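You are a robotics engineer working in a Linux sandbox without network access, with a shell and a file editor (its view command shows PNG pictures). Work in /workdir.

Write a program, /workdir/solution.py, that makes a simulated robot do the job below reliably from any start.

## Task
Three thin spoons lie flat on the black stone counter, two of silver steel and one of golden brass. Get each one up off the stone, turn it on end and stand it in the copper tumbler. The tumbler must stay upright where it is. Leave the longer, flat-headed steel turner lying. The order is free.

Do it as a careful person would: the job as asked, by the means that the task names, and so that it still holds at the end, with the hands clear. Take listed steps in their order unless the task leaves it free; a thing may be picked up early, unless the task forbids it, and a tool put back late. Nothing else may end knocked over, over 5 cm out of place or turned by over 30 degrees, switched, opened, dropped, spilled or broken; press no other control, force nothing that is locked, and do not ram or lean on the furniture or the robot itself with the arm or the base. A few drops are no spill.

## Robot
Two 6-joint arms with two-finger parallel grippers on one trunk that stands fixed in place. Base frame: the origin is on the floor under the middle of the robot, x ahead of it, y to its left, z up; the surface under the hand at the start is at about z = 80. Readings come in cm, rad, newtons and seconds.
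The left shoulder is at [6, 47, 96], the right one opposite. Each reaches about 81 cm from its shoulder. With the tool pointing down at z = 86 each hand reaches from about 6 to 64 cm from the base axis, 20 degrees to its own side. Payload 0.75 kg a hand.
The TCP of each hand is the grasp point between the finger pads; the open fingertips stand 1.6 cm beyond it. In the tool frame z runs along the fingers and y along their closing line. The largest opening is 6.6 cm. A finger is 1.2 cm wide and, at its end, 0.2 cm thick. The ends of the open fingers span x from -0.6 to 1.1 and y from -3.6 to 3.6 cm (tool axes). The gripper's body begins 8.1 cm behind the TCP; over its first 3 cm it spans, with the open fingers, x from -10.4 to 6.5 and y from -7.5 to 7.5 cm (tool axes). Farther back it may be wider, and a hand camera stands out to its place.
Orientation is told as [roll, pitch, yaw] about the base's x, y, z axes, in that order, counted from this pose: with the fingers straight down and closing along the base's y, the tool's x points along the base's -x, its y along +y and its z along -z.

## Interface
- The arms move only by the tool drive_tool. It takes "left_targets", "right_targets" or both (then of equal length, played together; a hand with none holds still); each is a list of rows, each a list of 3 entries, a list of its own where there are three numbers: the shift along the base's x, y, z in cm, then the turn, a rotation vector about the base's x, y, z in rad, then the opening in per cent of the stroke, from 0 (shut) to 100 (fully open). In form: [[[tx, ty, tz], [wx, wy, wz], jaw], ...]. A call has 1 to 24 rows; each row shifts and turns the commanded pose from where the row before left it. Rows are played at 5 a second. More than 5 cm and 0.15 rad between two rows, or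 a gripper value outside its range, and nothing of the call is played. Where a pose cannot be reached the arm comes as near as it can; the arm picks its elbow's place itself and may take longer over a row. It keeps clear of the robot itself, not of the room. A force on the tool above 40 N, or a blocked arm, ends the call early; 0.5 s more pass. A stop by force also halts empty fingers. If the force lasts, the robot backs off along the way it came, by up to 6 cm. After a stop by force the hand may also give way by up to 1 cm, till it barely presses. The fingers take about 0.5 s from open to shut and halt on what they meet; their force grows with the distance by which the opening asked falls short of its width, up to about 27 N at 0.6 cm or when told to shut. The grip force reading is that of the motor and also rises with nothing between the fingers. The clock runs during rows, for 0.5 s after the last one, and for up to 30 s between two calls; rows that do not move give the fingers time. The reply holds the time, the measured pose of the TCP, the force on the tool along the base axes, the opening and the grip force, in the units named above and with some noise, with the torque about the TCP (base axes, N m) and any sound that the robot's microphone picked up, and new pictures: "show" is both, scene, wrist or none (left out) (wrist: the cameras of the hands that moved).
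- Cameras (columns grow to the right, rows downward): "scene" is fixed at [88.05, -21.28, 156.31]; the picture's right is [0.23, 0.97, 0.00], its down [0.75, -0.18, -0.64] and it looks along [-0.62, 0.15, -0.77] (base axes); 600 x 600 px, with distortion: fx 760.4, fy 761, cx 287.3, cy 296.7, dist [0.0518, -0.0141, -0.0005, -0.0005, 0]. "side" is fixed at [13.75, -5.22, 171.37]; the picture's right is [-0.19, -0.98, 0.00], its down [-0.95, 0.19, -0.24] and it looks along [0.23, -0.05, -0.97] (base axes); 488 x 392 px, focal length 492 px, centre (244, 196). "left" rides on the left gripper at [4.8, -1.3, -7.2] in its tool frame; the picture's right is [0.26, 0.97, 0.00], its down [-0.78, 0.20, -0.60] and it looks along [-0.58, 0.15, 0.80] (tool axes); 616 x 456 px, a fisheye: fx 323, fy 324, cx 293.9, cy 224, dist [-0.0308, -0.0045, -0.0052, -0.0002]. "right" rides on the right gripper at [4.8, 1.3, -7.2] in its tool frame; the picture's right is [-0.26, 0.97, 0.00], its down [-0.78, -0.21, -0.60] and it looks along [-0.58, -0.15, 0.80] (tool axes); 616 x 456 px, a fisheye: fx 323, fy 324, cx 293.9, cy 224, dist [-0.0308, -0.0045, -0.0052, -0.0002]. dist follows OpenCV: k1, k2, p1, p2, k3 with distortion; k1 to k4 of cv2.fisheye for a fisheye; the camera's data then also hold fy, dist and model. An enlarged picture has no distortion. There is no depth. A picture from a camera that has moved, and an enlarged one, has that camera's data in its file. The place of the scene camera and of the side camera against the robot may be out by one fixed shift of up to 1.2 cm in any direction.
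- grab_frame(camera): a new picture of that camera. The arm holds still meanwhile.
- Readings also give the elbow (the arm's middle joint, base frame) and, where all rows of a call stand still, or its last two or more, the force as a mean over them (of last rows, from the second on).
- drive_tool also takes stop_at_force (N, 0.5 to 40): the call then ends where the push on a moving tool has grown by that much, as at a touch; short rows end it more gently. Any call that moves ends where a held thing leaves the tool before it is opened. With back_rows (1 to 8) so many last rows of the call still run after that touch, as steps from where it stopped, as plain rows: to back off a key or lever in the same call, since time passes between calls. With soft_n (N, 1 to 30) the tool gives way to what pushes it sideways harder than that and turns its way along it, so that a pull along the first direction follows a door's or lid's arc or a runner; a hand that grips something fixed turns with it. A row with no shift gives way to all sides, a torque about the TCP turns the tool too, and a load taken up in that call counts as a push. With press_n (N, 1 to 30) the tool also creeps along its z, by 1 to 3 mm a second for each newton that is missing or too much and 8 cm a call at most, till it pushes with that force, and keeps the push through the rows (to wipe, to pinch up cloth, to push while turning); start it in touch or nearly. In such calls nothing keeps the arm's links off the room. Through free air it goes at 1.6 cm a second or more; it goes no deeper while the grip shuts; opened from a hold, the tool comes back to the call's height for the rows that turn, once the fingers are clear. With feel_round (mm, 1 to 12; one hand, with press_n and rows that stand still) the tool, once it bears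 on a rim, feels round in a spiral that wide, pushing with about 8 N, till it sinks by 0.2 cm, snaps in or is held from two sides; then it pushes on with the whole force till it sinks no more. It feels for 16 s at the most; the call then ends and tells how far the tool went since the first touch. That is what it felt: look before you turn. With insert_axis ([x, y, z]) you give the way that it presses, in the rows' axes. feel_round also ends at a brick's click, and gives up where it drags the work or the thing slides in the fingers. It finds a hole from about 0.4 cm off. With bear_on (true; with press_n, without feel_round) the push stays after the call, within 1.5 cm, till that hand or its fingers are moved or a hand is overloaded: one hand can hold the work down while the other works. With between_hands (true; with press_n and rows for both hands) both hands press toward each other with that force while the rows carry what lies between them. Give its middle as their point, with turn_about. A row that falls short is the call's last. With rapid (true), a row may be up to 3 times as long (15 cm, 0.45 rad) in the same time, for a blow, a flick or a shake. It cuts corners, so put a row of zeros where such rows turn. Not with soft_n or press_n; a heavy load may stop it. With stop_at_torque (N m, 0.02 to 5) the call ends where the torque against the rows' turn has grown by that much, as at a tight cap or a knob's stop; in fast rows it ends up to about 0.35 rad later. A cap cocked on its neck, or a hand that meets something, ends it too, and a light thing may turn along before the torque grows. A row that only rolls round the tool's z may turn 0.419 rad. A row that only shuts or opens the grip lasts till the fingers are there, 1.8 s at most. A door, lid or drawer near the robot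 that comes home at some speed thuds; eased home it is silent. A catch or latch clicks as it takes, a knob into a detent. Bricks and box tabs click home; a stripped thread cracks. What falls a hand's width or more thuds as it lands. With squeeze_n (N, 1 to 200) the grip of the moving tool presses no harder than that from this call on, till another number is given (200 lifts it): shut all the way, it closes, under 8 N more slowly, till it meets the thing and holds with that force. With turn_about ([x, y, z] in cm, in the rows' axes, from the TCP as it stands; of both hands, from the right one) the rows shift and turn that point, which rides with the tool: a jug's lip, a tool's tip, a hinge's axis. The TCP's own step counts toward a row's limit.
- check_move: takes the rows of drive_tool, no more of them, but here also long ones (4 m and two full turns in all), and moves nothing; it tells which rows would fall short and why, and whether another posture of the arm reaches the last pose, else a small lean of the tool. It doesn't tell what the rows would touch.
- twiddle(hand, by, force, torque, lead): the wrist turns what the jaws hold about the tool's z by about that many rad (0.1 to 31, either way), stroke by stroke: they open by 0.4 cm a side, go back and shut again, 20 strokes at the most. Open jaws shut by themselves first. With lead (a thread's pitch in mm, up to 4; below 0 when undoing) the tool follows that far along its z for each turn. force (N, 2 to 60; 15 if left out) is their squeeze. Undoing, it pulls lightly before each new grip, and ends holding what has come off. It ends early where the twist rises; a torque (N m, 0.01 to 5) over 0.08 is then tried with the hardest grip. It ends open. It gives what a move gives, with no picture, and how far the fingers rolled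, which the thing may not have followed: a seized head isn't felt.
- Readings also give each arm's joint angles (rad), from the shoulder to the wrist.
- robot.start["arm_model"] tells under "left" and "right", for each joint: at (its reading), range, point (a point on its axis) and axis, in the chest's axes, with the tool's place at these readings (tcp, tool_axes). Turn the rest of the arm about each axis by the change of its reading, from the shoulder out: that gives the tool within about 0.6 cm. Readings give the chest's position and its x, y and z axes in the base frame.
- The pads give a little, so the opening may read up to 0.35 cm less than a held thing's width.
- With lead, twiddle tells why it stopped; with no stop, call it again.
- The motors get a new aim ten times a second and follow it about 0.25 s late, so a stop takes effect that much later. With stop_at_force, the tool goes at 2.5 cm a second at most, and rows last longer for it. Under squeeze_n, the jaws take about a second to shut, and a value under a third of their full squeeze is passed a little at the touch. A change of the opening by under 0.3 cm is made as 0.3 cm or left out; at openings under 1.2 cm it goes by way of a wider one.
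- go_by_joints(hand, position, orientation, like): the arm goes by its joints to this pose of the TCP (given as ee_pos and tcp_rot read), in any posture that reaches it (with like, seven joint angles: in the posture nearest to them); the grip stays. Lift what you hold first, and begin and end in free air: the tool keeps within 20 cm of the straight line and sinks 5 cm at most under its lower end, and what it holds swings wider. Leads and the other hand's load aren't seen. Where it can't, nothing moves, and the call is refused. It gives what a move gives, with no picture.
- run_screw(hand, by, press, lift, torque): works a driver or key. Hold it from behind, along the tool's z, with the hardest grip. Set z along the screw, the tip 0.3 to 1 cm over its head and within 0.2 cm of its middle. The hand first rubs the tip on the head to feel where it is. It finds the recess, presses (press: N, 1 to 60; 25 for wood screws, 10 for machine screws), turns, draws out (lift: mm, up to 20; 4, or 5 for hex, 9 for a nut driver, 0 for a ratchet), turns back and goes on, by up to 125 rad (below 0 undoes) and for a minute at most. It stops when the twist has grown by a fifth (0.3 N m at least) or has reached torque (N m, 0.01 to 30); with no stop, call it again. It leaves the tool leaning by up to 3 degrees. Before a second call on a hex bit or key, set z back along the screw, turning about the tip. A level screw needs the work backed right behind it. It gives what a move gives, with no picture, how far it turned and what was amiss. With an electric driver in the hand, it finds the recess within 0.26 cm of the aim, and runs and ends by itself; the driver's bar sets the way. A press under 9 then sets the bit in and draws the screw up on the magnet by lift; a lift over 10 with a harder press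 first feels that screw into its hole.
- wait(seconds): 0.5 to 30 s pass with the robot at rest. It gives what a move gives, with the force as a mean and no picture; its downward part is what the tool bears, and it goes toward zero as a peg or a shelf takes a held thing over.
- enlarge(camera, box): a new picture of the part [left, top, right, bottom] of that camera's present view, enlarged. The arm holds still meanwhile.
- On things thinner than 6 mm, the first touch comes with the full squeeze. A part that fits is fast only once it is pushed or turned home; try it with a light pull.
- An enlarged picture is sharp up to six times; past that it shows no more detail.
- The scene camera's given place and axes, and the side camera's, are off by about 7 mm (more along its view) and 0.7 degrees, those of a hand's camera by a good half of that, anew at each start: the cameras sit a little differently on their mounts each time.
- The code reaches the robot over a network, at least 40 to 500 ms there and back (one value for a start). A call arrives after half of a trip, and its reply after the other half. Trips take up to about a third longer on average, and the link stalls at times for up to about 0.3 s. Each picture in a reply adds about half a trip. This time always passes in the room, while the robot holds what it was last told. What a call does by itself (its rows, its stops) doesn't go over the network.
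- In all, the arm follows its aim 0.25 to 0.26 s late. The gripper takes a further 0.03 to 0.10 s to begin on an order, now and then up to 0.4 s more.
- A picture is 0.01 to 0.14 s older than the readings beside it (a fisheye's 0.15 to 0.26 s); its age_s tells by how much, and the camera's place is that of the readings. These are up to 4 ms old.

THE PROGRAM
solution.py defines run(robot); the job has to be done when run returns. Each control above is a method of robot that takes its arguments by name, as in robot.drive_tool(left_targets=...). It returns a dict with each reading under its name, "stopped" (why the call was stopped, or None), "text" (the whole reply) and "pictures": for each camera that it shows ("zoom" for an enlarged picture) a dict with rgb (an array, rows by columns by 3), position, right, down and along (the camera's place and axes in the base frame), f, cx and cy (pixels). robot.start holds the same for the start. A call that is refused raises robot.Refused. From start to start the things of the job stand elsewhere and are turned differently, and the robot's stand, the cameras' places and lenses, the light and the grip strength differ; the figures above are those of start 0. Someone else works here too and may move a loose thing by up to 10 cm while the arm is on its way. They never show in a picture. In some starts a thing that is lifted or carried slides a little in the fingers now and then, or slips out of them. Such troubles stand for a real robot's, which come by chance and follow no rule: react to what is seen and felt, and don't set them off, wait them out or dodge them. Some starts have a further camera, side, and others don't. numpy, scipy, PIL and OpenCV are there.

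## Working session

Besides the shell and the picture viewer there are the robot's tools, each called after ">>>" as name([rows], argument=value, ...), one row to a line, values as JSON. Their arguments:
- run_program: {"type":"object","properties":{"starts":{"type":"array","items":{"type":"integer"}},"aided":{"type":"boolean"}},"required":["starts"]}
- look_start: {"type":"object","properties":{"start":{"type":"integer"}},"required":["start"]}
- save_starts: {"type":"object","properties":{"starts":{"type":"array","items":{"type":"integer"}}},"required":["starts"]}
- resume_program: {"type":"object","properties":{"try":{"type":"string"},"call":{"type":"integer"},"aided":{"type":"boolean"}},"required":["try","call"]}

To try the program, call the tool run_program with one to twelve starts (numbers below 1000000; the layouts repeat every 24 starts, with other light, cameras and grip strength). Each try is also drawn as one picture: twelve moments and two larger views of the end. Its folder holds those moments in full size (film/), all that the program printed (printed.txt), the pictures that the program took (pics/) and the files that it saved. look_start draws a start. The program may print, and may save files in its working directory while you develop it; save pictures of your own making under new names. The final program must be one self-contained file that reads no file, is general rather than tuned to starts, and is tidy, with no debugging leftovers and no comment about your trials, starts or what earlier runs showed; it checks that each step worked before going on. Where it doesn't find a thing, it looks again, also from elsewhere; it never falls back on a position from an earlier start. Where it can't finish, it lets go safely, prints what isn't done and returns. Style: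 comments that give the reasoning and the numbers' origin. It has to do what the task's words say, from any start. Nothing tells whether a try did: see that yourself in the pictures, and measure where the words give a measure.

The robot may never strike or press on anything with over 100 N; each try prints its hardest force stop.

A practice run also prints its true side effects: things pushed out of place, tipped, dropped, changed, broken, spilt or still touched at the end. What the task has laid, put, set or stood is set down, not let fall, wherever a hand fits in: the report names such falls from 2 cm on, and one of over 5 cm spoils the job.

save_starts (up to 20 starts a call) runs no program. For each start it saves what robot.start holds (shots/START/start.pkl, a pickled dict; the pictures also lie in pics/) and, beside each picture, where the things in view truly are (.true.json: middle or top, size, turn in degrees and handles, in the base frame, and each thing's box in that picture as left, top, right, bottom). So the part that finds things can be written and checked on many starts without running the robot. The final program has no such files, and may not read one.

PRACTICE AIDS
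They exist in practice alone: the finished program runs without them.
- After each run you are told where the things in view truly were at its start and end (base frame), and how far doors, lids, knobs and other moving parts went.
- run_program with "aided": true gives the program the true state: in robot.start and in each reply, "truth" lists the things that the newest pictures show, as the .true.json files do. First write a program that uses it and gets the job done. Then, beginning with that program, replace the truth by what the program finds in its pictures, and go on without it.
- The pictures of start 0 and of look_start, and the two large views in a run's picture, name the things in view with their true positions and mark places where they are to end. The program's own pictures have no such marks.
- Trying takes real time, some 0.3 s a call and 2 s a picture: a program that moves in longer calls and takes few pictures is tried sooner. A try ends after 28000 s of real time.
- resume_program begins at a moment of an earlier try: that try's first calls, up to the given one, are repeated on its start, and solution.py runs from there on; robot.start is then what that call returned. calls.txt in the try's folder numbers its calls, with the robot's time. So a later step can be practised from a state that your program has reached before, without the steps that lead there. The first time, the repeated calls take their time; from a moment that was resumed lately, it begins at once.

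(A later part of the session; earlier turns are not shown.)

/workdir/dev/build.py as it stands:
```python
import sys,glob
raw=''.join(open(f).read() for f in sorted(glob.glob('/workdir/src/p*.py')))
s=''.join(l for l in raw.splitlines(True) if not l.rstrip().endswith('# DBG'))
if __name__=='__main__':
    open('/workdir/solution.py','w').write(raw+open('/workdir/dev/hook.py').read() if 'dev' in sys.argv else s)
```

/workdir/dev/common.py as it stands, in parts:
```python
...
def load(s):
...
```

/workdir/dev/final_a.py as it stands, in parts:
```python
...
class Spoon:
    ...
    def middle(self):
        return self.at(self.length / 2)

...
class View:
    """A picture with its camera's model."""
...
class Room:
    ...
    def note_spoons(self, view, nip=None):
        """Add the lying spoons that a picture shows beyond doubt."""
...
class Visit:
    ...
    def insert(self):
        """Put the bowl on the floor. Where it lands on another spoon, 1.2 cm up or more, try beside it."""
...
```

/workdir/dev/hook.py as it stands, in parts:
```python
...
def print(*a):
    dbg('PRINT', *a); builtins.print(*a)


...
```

>>> run_program(starts=[52,54,55,56,59,60,61,63,65,66,68,70], aided=false)

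```text
start 52: the program ran to its end; ended at 307 s after 176 calls; force stops 0; side effects: none; picture: runs/014_start52/film.png
truly, at the start (base frame, cm): steel spoon middle [38.6, 28.3, 80.2], turned -45.0 degrees; tumbler top [33.7, 2.9, 80.4], turned -42.0 degrees; brass spoon middle [49.0, -14.4, 80.2], turned 106.0 degrees; steel spoon middle [51.6, 17.4, 80.2], turned -95.0 degrees; copper tumbler middle [33.8, 2.8, 84.9], turned -42.0 degrees; steel turner middle [65.0, -4.6, 80.1], turned -90.0 degrees; sink side top drawer middle [46.6, 10.5, 61.4], slid to 0.0 (shut 0.0, open 36.8)
truly, at the end (base frame, cm): steel spoon middle [35.0, 2.9, 87.7], turned -176.0 degrees; tumbler top [33.7, 2.9, 80.4], turned -42.0 degrees; brass spoon middle [31.0, 2.4, 88.8], turned 27.0 degrees; steel spoon middle [36.0, 2.9, 87.8], turned 173.0 degrees; big burner knob middle [49.5, -75.0, 86.2], turned to 0.0 degrees (shut 0.0, open 180.0)
truly, parts that move: sink side top drawer slides from 0 (shut) to 368 (open) mm: 0 at the start, 0 to 0 on the way, 0 at the end; big burner knob turns from 0 (shut) to 180 (open) degrees: 0 at the start, 0 to 0 on the way, 0 at the end; sink side middle drawer slides from 0 (shut) to 368 (open) mm: 0 at the start, 0 to 0 on the way, 0 at the end
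Trying again: the spoon slipped out of the fingers

start 54: the program ran to its end; ended at 536 s after 260 calls; force stops 0; side effects: none; picture: runs/014_start54/film.png
truly, at the start (base frame, cm): steel spoon middle [32.8, 32.2, 80.2], turned 169.0 degrees; tumbler top [35.5, 0.4, 80.4], turned 17.0 degrees; brass spoon middle [46.3, -25.2, 80.2], turned 15.0 degrees; steel spoon middle [58.8, 27.8, 80.2], turned -130.0 degrees; copper tumbler middle [35.6, 0.4, 84.9], turned 17.0 degrees; steel turner middle [65.0, -4.0, 80.1], turned -90.0 degrees
truly, at the end (base frame, cm): steel spoon middle [36.6, 1.1, 87.3], turned -168.0 degrees; tumbler top [35.4, 0.4, 80.4], turned 18.0 degrees; brass spoon middle [37.7, -0.5, 88.8], turned 148.0 degrees; steel spoon middle [37.0, 0.4, 87.4], turned -170.0 degrees
Trying again: the spoon slipped out of the fingers
Trying again: the spoon slipped out of the fingers

start 55: the program ran to its end; ended at 320 s after 192 calls; force stops 0; side effects: none; picture: runs/014_start55/film.png
truly, at the start (base frame, cm): steel spoon middle [30.5, 24.0, 80.2], turned -146.0 degrees; tumbler top [28.5, -11.2, 80.4], turned -155.0 degrees; brass spoon middle [43.7, -22.9, 80.2], turned 81.0 degrees; steel spoon middle [43.3, 11.2, 80.2], turned -83.0 degrees; copper tumbler middle [28.4, -11.2, 84.9], turned -155.0 degrees; steel turner middle [54.4, -15.0, 80.1], turned -90.0 degrees
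truly, at the end (base frame, cm): steel spoon middle [30.3, -12.4, 87.8], turned 150.0 degrees; tumbler top [28.7, -10.9, 80.4], turned -154.0 degrees; brass spoon middle [26.8, -10.8, 88.3], turned 18.0 degrees; steel spoon middle [30.8, -10.7, 87.7], turned -122.0 degrees
truly, parts that move: stove side top drawer slides from 0 (shut) to 368 (open) mm: 0 at the start, 0 to 0 on the way, 0 at the end; sink side top drawer slides from 0 (shut) to 368 (open) mm: 0 at the start, 0 to 0 on the way, 0 at the end; sink side middle drawer slides from 0 (shut) to 368 (open) mm: 0 at the start, 0 to 0 on the way, 0 at the end

start 56: the program ran to its end; ended at 337 s after 184 calls; force stops 0; side effects: none; picture: runs/014_start56/film.png
truly, at the start (base frame, cm): steel spoon middle [30.3, 32.7, 80.2], turned 91.0 degrees; tumbler top [38.6, 12.9, 80.4], turned 23.0 degrees; brass spoon middle [38.2, -4.4, 80.2], turned -115.0 degrees; steel spoon middle [50.4, 33.9, 80.2], turned 103.0 degrees; copper tumbler middle [38.7, 12.9, 84.9], turned 23.0 degrees; steel turner middle [65.0, 0.9, 80.1], turned -90.0 degrees; sink side top drawer middle [46.6, 10.5, 61.4], slid to 0.0 (shut 0.0, open 36.8)
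truly, at the end (base frame, cm): steel spoon middle [41.0, 12.6, 87.8], turned 153.0 degrees; tumbler top [38.7, 13.0, 80.4], turned 23.0 degrees; brass spoon middle [39.3, 10.9, 88.6], turned 92.0 degrees; steel spoon middle [39.7, 13.0, 87.6], turned 173.0 degrees; big burner knob middle [49.5, -75.0, 86.2], turned to 0.0 degrees (shut 0.0, open 180.0); copper tumbler middle [38.8, 13.0, 84.9], turned 23.0 degrees
truly, parts that move: sink side top drawer slides from 0 (shut) to 368 (open) mm: 0 at the start, 0 to 0 on the way, 0 at the end; big burner knob turns from 0 (shut) to 180 (open) degrees: 0 at the start, 0 to 0 on the way, 0 at the end
Trying again: the spoon is no longer under the hand

start 59: the program ran to its end; ended at 273 s after 163 calls; force stops 0; side effects: none; picture: runs/014_start59/film.png
truly, at the start (base frame, cm): steel spoon middle [30.4, 31.8, 80.2], turned -175.0 degrees; tumbler top [32.3, 8.2, 80.4], turned -126.0 degrees; brass spoon middle [44.2, -23.2, 80.2], turned 79.0 degrees; steel spoon middle [50.3, 21.8, 80.2], turned -35.0 degrees; copper tumbler middle [32.2, 8.1, 84.9], turned -126.0 degrees; steel turner middle [65.0, -0.1, 80.1], turned -90.0 degrees
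truly, at the end (base frame, cm): steel spoon middle [34.0, 7.8, 87.6], turned 171.0 degrees; tumbler top [32.3, 8.2, 80.4], turned -127.0 degrees; brass spoon middle [33.9, 7.0, 88.4], turned 159.0 degrees; steel spoon middle [34.4, 8.1, 87.7], turned -178.0 degrees
truly, parts that move: sink side top drawer slides from 0 (shut) to 368 (open) mm: 0 at the start, 0 to 0 on the way, 0 at the end; sink side middle drawer slides from 0 (shut) to 368 (open) mm: 0 at the start, 0 to 0 on the way, 0 at the end; stove side top drawer slides from 0 (shut) to 368 (open) mm: 0 at the start, 0 to 0 on the way, 0 at the end; big burner knob turns from 0 (shut) to 180 (open) degrees: 0 at the start, 0 to 0 on the way, 0 at the end
Trying again: the spoon is no longer under the hand

start 60: the program ran to its end; ended at 285 s after 167 calls; force stops 0; side effects: none; picture: runs/014_start60/film.png
truly, at the start (base frame, cm): steel spoon middle [54.6, 14.1, 80.2], turned -95.0 degrees; tumbler top [35.9, 4.0, 80.4], turned -117.0 degrees; brass spoon middle [49.8, -27.7, 80.2], turned 108.0 degrees; steel spoon middle [65.0, 19.6, 80.2], turned 118.0 degrees; copper tumbler middle [35.9, 3.9, 84.9], turned -117.0 degrees
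truly, at the end (base frame, cm): steel spoon middle [38.1, 4.1, 87.7], turned 178.0 degrees; tumbler top [35.9, 4.0, 80.4], turned -117.0 degrees; brass spoon middle [37.9, 4.8, 88.6], turned -171.0 degrees; steel spoon middle [37.1, 4.2, 87.6], turned 178.0 degrees
truly, parts that move: sink side top drawer slides from 0 (shut) to 368 (open) mm: 0 at the start, 0 to 0 on the way, 0 at the end; sink side middle drawer slides from 0 (shut) to 368 (open) mm: 0 at the start, 0 to 0 on the way, 0 at the end; stove side top drawer slides from 0 (shut) to 368 (open) mm: 0 at the start, 0 to 0 on the way, 0 at the end

start 61: the program ran to its end; ended at 351 s after 182 calls; force stops 0; side effects: none; picture: runs/014_start61/film.png
truly, at the start (base frame, cm): steel spoon middle [36.6, 20.9, 80.2], turned 130.0 degrees; tumbler top [35.2, -2.0, 80.4], turned -29.0 degrees; brass spoon middle [54.0, -20.0, 80.2], turned 114.0 degrees; steel spoon middle [56.0, 23.7, 80.2], turned 11.0 degrees; copper tumbler middle [35.3, -2.1, 84.9], turned -29.0 degrees; steel turner middle [70.0, -3.2, 80.1], turned -90.0 degrees
truly, at the end (base frame, cm): steel spoon middle [37.3, -1.8, 87.7], turned -173.0 degrees; tumbler top [35.2, -2.0, 80.4], turned -29.0 degrees; brass spoon middle [32.5, -2.0, 88.7], turned 13.0 degrees; steel spoon middle [36.8, -2.4, 87.7], turned 176.0 degrees
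truly, parts that move: sink side top drawer slides from 0 (shut) to 368 (open) mm: 0 at the start, 0 to 0 on the way, 0 at the end; sink side middle drawer slides from 0 (shut) to 368 (open) mm: 0 at the start, 0 to 0 on the way, 0 at the end
Trying again: the spoon is no longer under the hand

start 63: the program ran to its end; ended at 378 s after 183 calls; force stops 0; side effects: none; picture: runs/014_start63/film.png
truly, at the start (base frame, cm): steel spoon middle [40.3, 17.5, 80.2], turned -106.0 degrees; tumbler top [51.9, 3.8, 80.4], turned 34.0 degrees; brass spoon middle [46.9, -18.0, 80.2], turned -150.0 degrees; steel spoon middle [49.3, 30.4, 80.2], turned -5.0 degrees; copper tumbler middle [52.0, 3.8, 84.9], turned 34.0 degrees; steel turner middle [65.0, -2.0, 80.1], turned -90.0 degrees
truly, at the end (base frame, cm): steel spoon middle [50.3, 3.2, 87.2], turned 22.0 degrees; tumbler top [51.7, 3.9, 80.4], turned 34.0 degrees; brass spoon middle [52.0, 5.9, 88.3], turned -115.0 degrees; steel spoon middle [51.7, 4.5, 87.7], turned -166.0 degrees
Trying again: the spoon is no longer under the hand

start 65: the program ran to its end; ended at 383 s after 186 calls; force stops 0; side effects: none; picture: runs/014_start65/film.png
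truly, at the start (base frame, cm): steel spoon middle [31.3, 30.8, 80.2], turned 163.0 degrees; tumbler top [38.6, -5.6, 80.4], turned -29.0 degrees; brass spoon middle [42.8, -21.8, 80.2], turned 3.0 degrees; steel spoon middle [49.1, 9.2, 80.2], turned 20.0 degrees; copper tumbler middle [38.7, -5.7, 84.9], turned -29.0 degrees; steel turner middle [61.5, -10.0, 80.1], turned -90.0 degrees
truly, at the end (base frame, cm): steel spoon middle [39.9, -5.3, 87.7], turned 165.0 degrees; tumbler top [38.6, -5.6, 80.4], turned -29.0 degrees; brass spoon middle [40.6, -5.8, 88.7], turned 173.0 degrees; steel spoon middle [40.8, -5.8, 87.8], turned 161.0 degrees; big burner knob middle [49.5, -75.0, 86.2], turned to 0.0 degrees (shut 0.0, open 180.0)
truly, parts that move: big burner knob turns from 0 (shut) to 180 (open) degrees: 0 at the start, 0 to 0 on the way, 0 at the end
Trying again: the spoon is no longer under the hand

start 66: the program ran to its end; ended at 298 s after 163 calls; force stops 0; side effects: none; picture: runs/014_start66/film.png
truly, at the start (base frame, cm): steel spoon middle [34.8, 7.0, 80.2], turned 51.0 degrees; tumbler top [44.8, -14.2, 80.4], turned 153.0 degrees; brass spoon middle [39.2, -30.7, 80.2], turned -41.0 degrees; steel spoon middle [55.5, 9.3, 80.2], turned -78.0 degrees; copper tumbler middle [44.7, -14.2, 84.9], turned 153.0 degrees; steel turner middle [70.0, -18.5, 80.1], turned -90.0 degrees
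truly, at the end (base frame, cm): steel spoon middle [45.9, -14.2, 87.7], turned -177.0 degrees; tumbler top [44.8, -14.2, 80.4], turned 153.0 degrees; brass spoon middle [47.3, -14.4, 88.8], turned -178.0 degrees; steel spoon middle [46.5, -14.2, 87.7], turned -179.0 degrees
truly, parts that move: sink side top drawer slides from 0 (shut) to 368 (open) mm: 0 at the start, 0 to 0 on the way, 0 at the end; stove side top drawer slides from 0 (shut) to 368 (open) mm: 0 at the start, 0 to 0 on the way, 0 at the end; sink side middle drawer slides from 0 (shut) to 368 (open) mm: 0 at the start, 0 to 0 on the way, 0 at the end

start 68: the program ran to its end; ended at 368 s after 183 calls; force stops 0; side effects: none; picture: runs/014_start68/film.png
truly, at the start (base frame, cm): steel spoon middle [47.5, 20.2, 80.2], turned -9.0 degrees; tumbler top [29.0, -4.3, 80.4], turned -13.0 degrees; brass spoon middle [38.3, -40.3, 80.2], turned -68.0 degrees; steel spoon middle [52.0, 8.7, 80.2], turned -172.0 degrees; copper tumbler middle [29.1, -4.3, 84.9], turned -13.0 degrees; steel turner middle [65.0, -16.2, 80.1], turned -90.0 degrees
truly, at the end (base frame, cm): steel spoon middle [30.4, -4.4, 87.6], turned 174.0 degrees; tumbler top [29.0, -4.3, 80.4], turned -13.0 degrees; brass spoon middle [31.1, -3.7, 88.6], turned -170.0 degrees; steel spoon middle [31.0, -5.0, 87.7], turned 140.0 degrees; big burner knob middle [49.5, -75.0, 86.2], turned to 0.0 degrees (shut 0.0, open 180.0)
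truly, parts that move: big burner knob turns from 0 (shut) to 180 (open) degrees: 0 at the start, 0 to 0 on the way, 0 at the end; sink side top drawer slides from 0 (shut) to 368 (open) mm: 0 at the start, 0 to 0 on the way, 0 at the end; stove side top drawer slides from 0 (shut) to 368 (open) mm: 0 at the start, 0 to 0 on the way, 0 at the end; sink side middle drawer slides from 0 (shut) to 368 (open) mm: 0 at the start, 0 to 0 on the way, 0 at the end
Trying again: the spoon is no longer under the hand

start 70: the program ran to its end; ended at 349 s after 181 calls; force stops 0; side effects: none; picture: runs/014_start70/film.png
truly, at the start (base frame, cm): steel spoon middle [42.5, 34.7, 80.2], turned 14.0 degrees; tumbler top [39.4, 2.4, 80.4], turned -39.0 degrees; brass spoon middle [40.5, -31.2, 80.2], turned 39.0 degrees; steel spoon middle [62.5, 26.2, 80.2], turned 69.0 degrees; copper tumbler middle [39.5, 2.3, 84.9], turned -39.0 degrees
truly, at the end (base frame, cm): steel spoon middle [40.4, 2.5, 87.6], turned -173.0 degrees; tumbler top [39.4, 2.4, 80.4], turned -39.0 degrees; brass spoon middle [41.5, 2.2, 88.5], turned 170.0 degrees; steel spoon middle [41.4, 3.0, 87.8], turned -169.0 degrees; big burner knob middle [49.5, -75.0, 86.2], turned to 0.0 degrees (shut 0.0, open 180.0)
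truly, parts that move: big burner knob turns from 0 (shut) to 180 (open) degrees: 0 at the start, 0 to 0 on the way, 0 at the end
Trying again: the spoon is no longer under the hand
```

```bash
cd /workdir && ls runs/014_start52 runs/014_start52/film; sed -n 1,4p runs/014_start52/calls.txt | cut -c1-250; for r in runs/014_start*; do echo "$r stops: $(grep -ciE 'left the tool|stopped' $r/calls.txt)"; grep -iE 'left the tool|stopped' $r/calls.txt | cut -c1-200; done; python3 - <<'EOF'
import cv2,glob,numpy as np
ims=[]
for f in sorted(glob.glob('runs/014_start*/film.png')):
    im=cv2.imread(f)[600:1000,120:520].copy(); cv2.putText(im,f[9:16],(5,22),0,.7,(0,255,255),2); ims.append(im)
cv2.imwrite('dev/m.png',np.vstack([np.hstack(ims[i:i+4]) for i in (0,4,8)]))
EOF
```

```text
runs/014_start52:
calls.txt
film
film.png
pics
printed.txt
solution.py

runs/014_start52/film:
00_0s.png
01_22s.png
02_42s.png
03_64s.png
04_85s.png
05_109s.png
06_134s.png
07_158s.png
08_187s.png
09_231s.png
10_274s.png
11_307s.png
1 3.2 s drive_tool
2 3.3 s grab_frame
3 6.6 s drive_tool
4 8.6 s drive_tool
runs/014_start52 stops: 0
runs/014_start54 stops: 0
runs/014_start55 stops: 0
runs/014_start56 stops: 0
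runs/014_start59 stops: 0
runs/014_start60 stops: 0
runs/014_start61 stops: 0
runs/014_start63 stops: 0
runs/014_start65 stops: 0
runs/014_start66 stops: 0
runs/014_start68 stops: 0
runs/014_start70 stops: 0
```

View /workdir/dev/m.png

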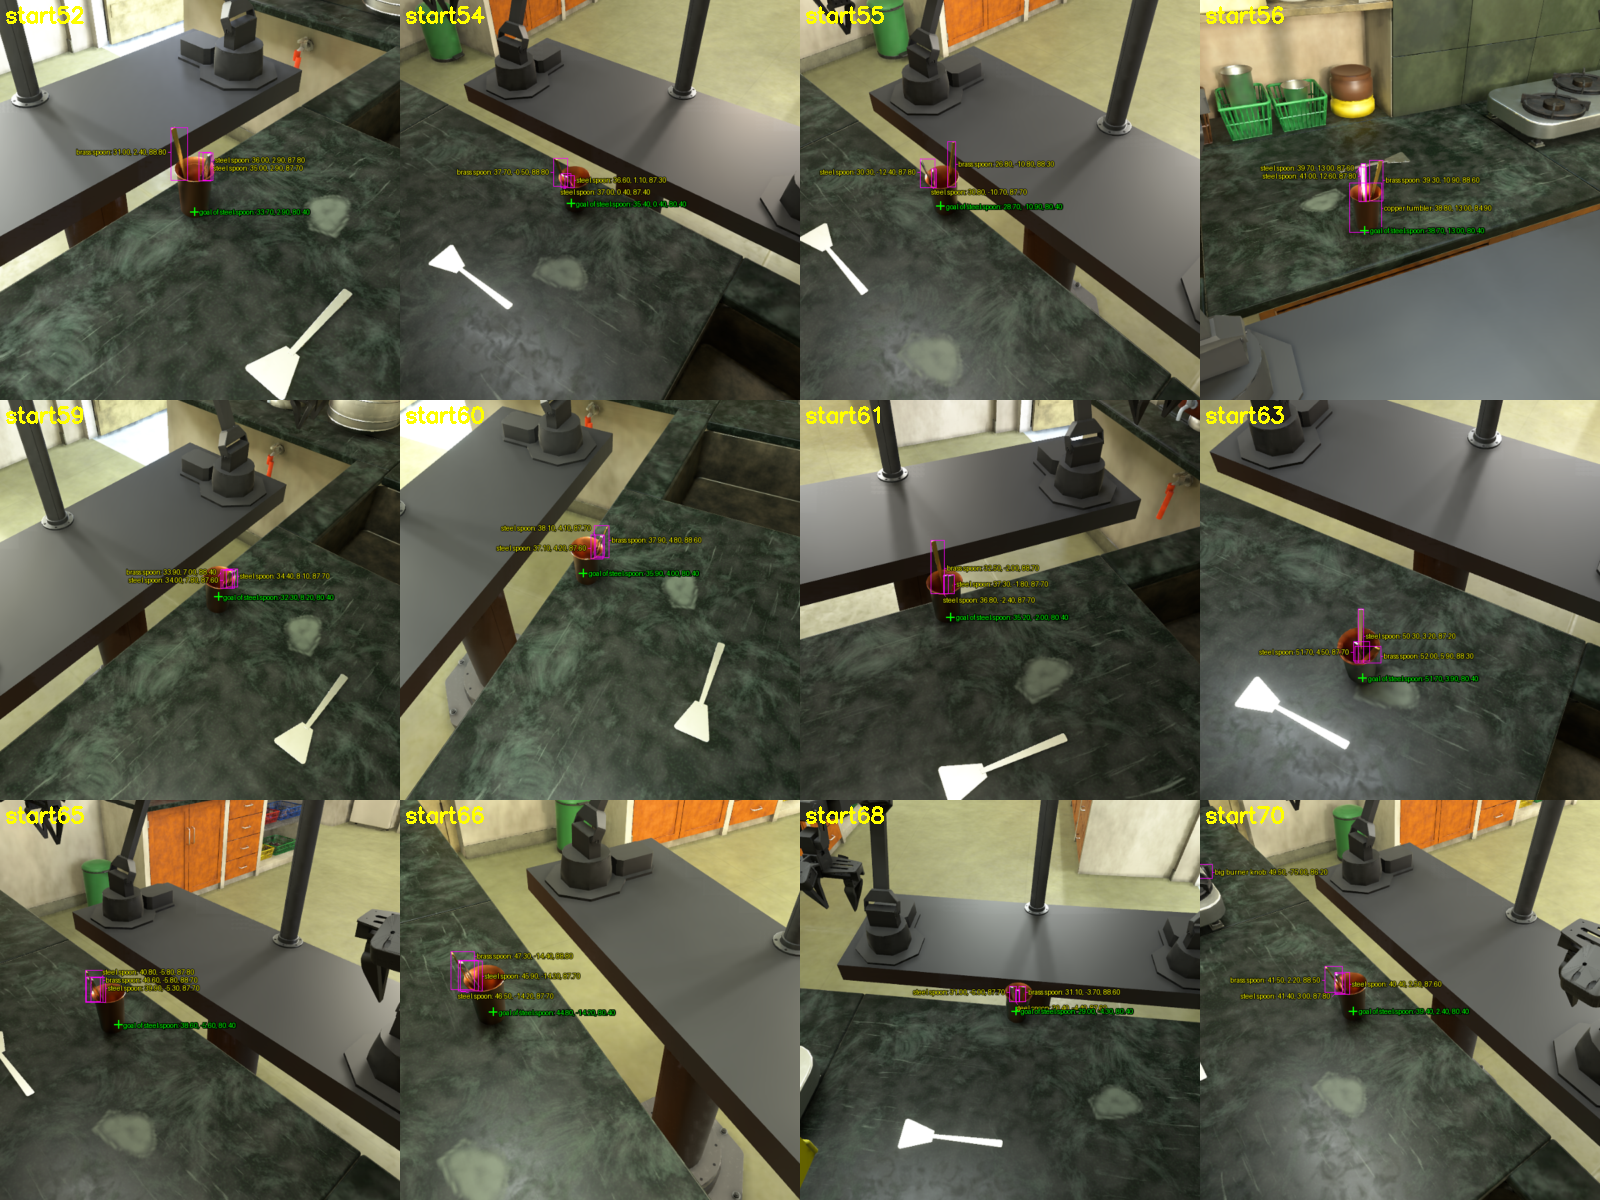

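```bash
cd /workdir && ls runs/014_start56/pics | head -24 | tr '\n' ' '; cat > dev/t_seq.py <<'EOF'
import sys,os,json,glob; sys.path.insert(0,'/workdir/dev')
from build import s as SRC
exec(SRC)
def view(f):
    p=json.load(open(f[:-4]+'.json')); p['rgb']=cv2.imread(f)[...,::-1]; return View(p)
for r in sys.argv[1:]:
    print(r)
    for f in sorted(glob.glob(f'runs/{r}/pics/*scene.png'))[:4]:
        R=Room(); R.note_spoons(view(f))
        print('  ',os.path.basename(f),sorted((*s.middle[:2].round(0).tolist(),round(np.degrees(s.yaw))) for s in R.lying))
EOF
echo; cat $(ls runs/014_start56/pics/*scene.json | head -1) | cut -c1-500; python3 dev/t_seq.py 014_start{56,59,61,63,65,68,70}
```

```text
000_left.json 000_left.png 000_right.json 000_right.png 000_scene.json 000_scene.png 000_side.json 000_side.png 004_right.json 004_right.png 007_scene.json 007_scene.png 008_side.json 008_side.png 011_right.json 011_right.png 015_right.json 015_right.png 017_right.json 017_right.png 021_right.json 021_right.png 038_scene.json 038_scene.png 
{"position": [-31.8, 36.27, 141.68], "right": [-0.4018, -0.9157, 0.0], "down": [-0.522, 0.229, -0.8216], "along": [0.7524, -0.3301, -0.5701], "f": 587.8, "cx": 287.3, "cy": 296.7, "fy": 588.2, "dist": [0.0518, -0.0141, -0.0005, -0.0005, 0], "model": "radial", "age_s": 0.114}
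014_start56
   000_scene.png [(32.0, 31.0, 90), (41.0, -7.0, -113), (53.0, 33.0, 102)]
   007_scene.png [(32.0, 31.0, 90), (41.0, -7.0, -113), (53.0, 33.0, 102)]
   038_scene.png [(32.0, 31.0, 90), (45.0, -15.0, -38), (53.0, 33.0, 102)]
   094_scene.png [(45.0, -15.0, -38), (53.0, 33.0, 102)]
014_start59
   000_scene.png [(33.0, 29.0, -175), (46.0, -24.0, 79), (52.0, 20.0, -33)]
   008_scene.png [(33.0, 29.0, -175), (46.0, -24.0, 79), (52.0, 20.0, -33)]
   062_scene.png [(33.0, 29.0, -175), (46.0, -24.0, 79)]
   115_scene.png [(46.0, -24.0, 79)]
014_start61
   000_scene.png [(35.0, 20.0, 130), (53.0, -21.0, 114), (55.0, 23.0, 11)]
   006_scene.png [(35.0, 20.0, 130), (53.0, -21.0, 114), (55.0, 23.0, 11)]
   060_scene.png [(35.0, 20.0, 130), (55.0, 23.0, 11)]
   087_scene.png [(37.0, 23.0, 97), (55.0, 23.0, 11)]
014_start63
   000_scene.png [(39.0, 16.0, -107), (46.0, -20.0, -150), (49.0, 29.0, -5)]
   006_scene.png [(39.0, 16.0, -107), (46.0, -20.0, -150), (49.0, 29.0, -5)]
   065_scene.png [(46.0, -20.0, -150), (49.0, 29.0, -5)]
   097_scene.png [(41.0, -14.0, -57), (49.0, 29.0, -5)]
014_start65
   000_scene.png [(31.0, 30.0, 163), (43.0, -23.0, 2), (49.0, 8.0, 19)]
   006_scene.png [(31.0, 30.0, 163), (43.0, -23.0, 2), (49.0, 8.0, 19)]
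   023_scene.png [(31.0, 30.0, 163), (41.0, 12.0, 21), (43.0, -23.0, 2)]
   086_scene.png [(31.0, 30.0, 163), (43.0, -23.0, 2)]
014_start68
   000_scene.png [(39.0, -38.0, -69), (48.0, 20.0, -9), (52.0, 9.0, -172)]
   006_scene.png [(39.0, -38.0, -69), (48.0, 20.0, -9), (52.0, 9.0, -172)]
   023_scene.png [(39.0, -38.0, -69), (48.0, 20.0, -9), (52.0, 15.0, -169)]
   058_scene.png [(39.0, -38.0, -69), (48.0, 20.0, -9), (50.0, 12.0, -2)]
014_start70
   000_scene.png [(41.0, -31.0, 38), (43.0, 35.0, 13), (63.0, 26.0, 69)]
   008_scene.png [(41.0, -31.0, 38), (43.0, 35.0, 13), (63.0, 26.0, 69)]
   040_scene.png [(41.0, -31.0, 38), (43.0, 35.0, 13), (54.0, 28.0, 63)]
   065_scene.png [(41.0, -31.0, 38), (43.0, 35.0, 13), (48.0, 23.0, 62)]
```

```bash
cd /workdir && md5sum solution.py dev/final_a.py && python3 -m py_compile solution.py && echo compiled && wc -l solution.py && grep -nE "truth|open\(|pickle|imwrite|\.save\(|np\.load" solution.py || true
```

```text
bbefb5bbcc59896d9d3c91f314bfda56  solution.py
bbefb5bbcc59896d9d3c91f314bfda56  dev/final_a.py
compiled
1269 solution.py
```

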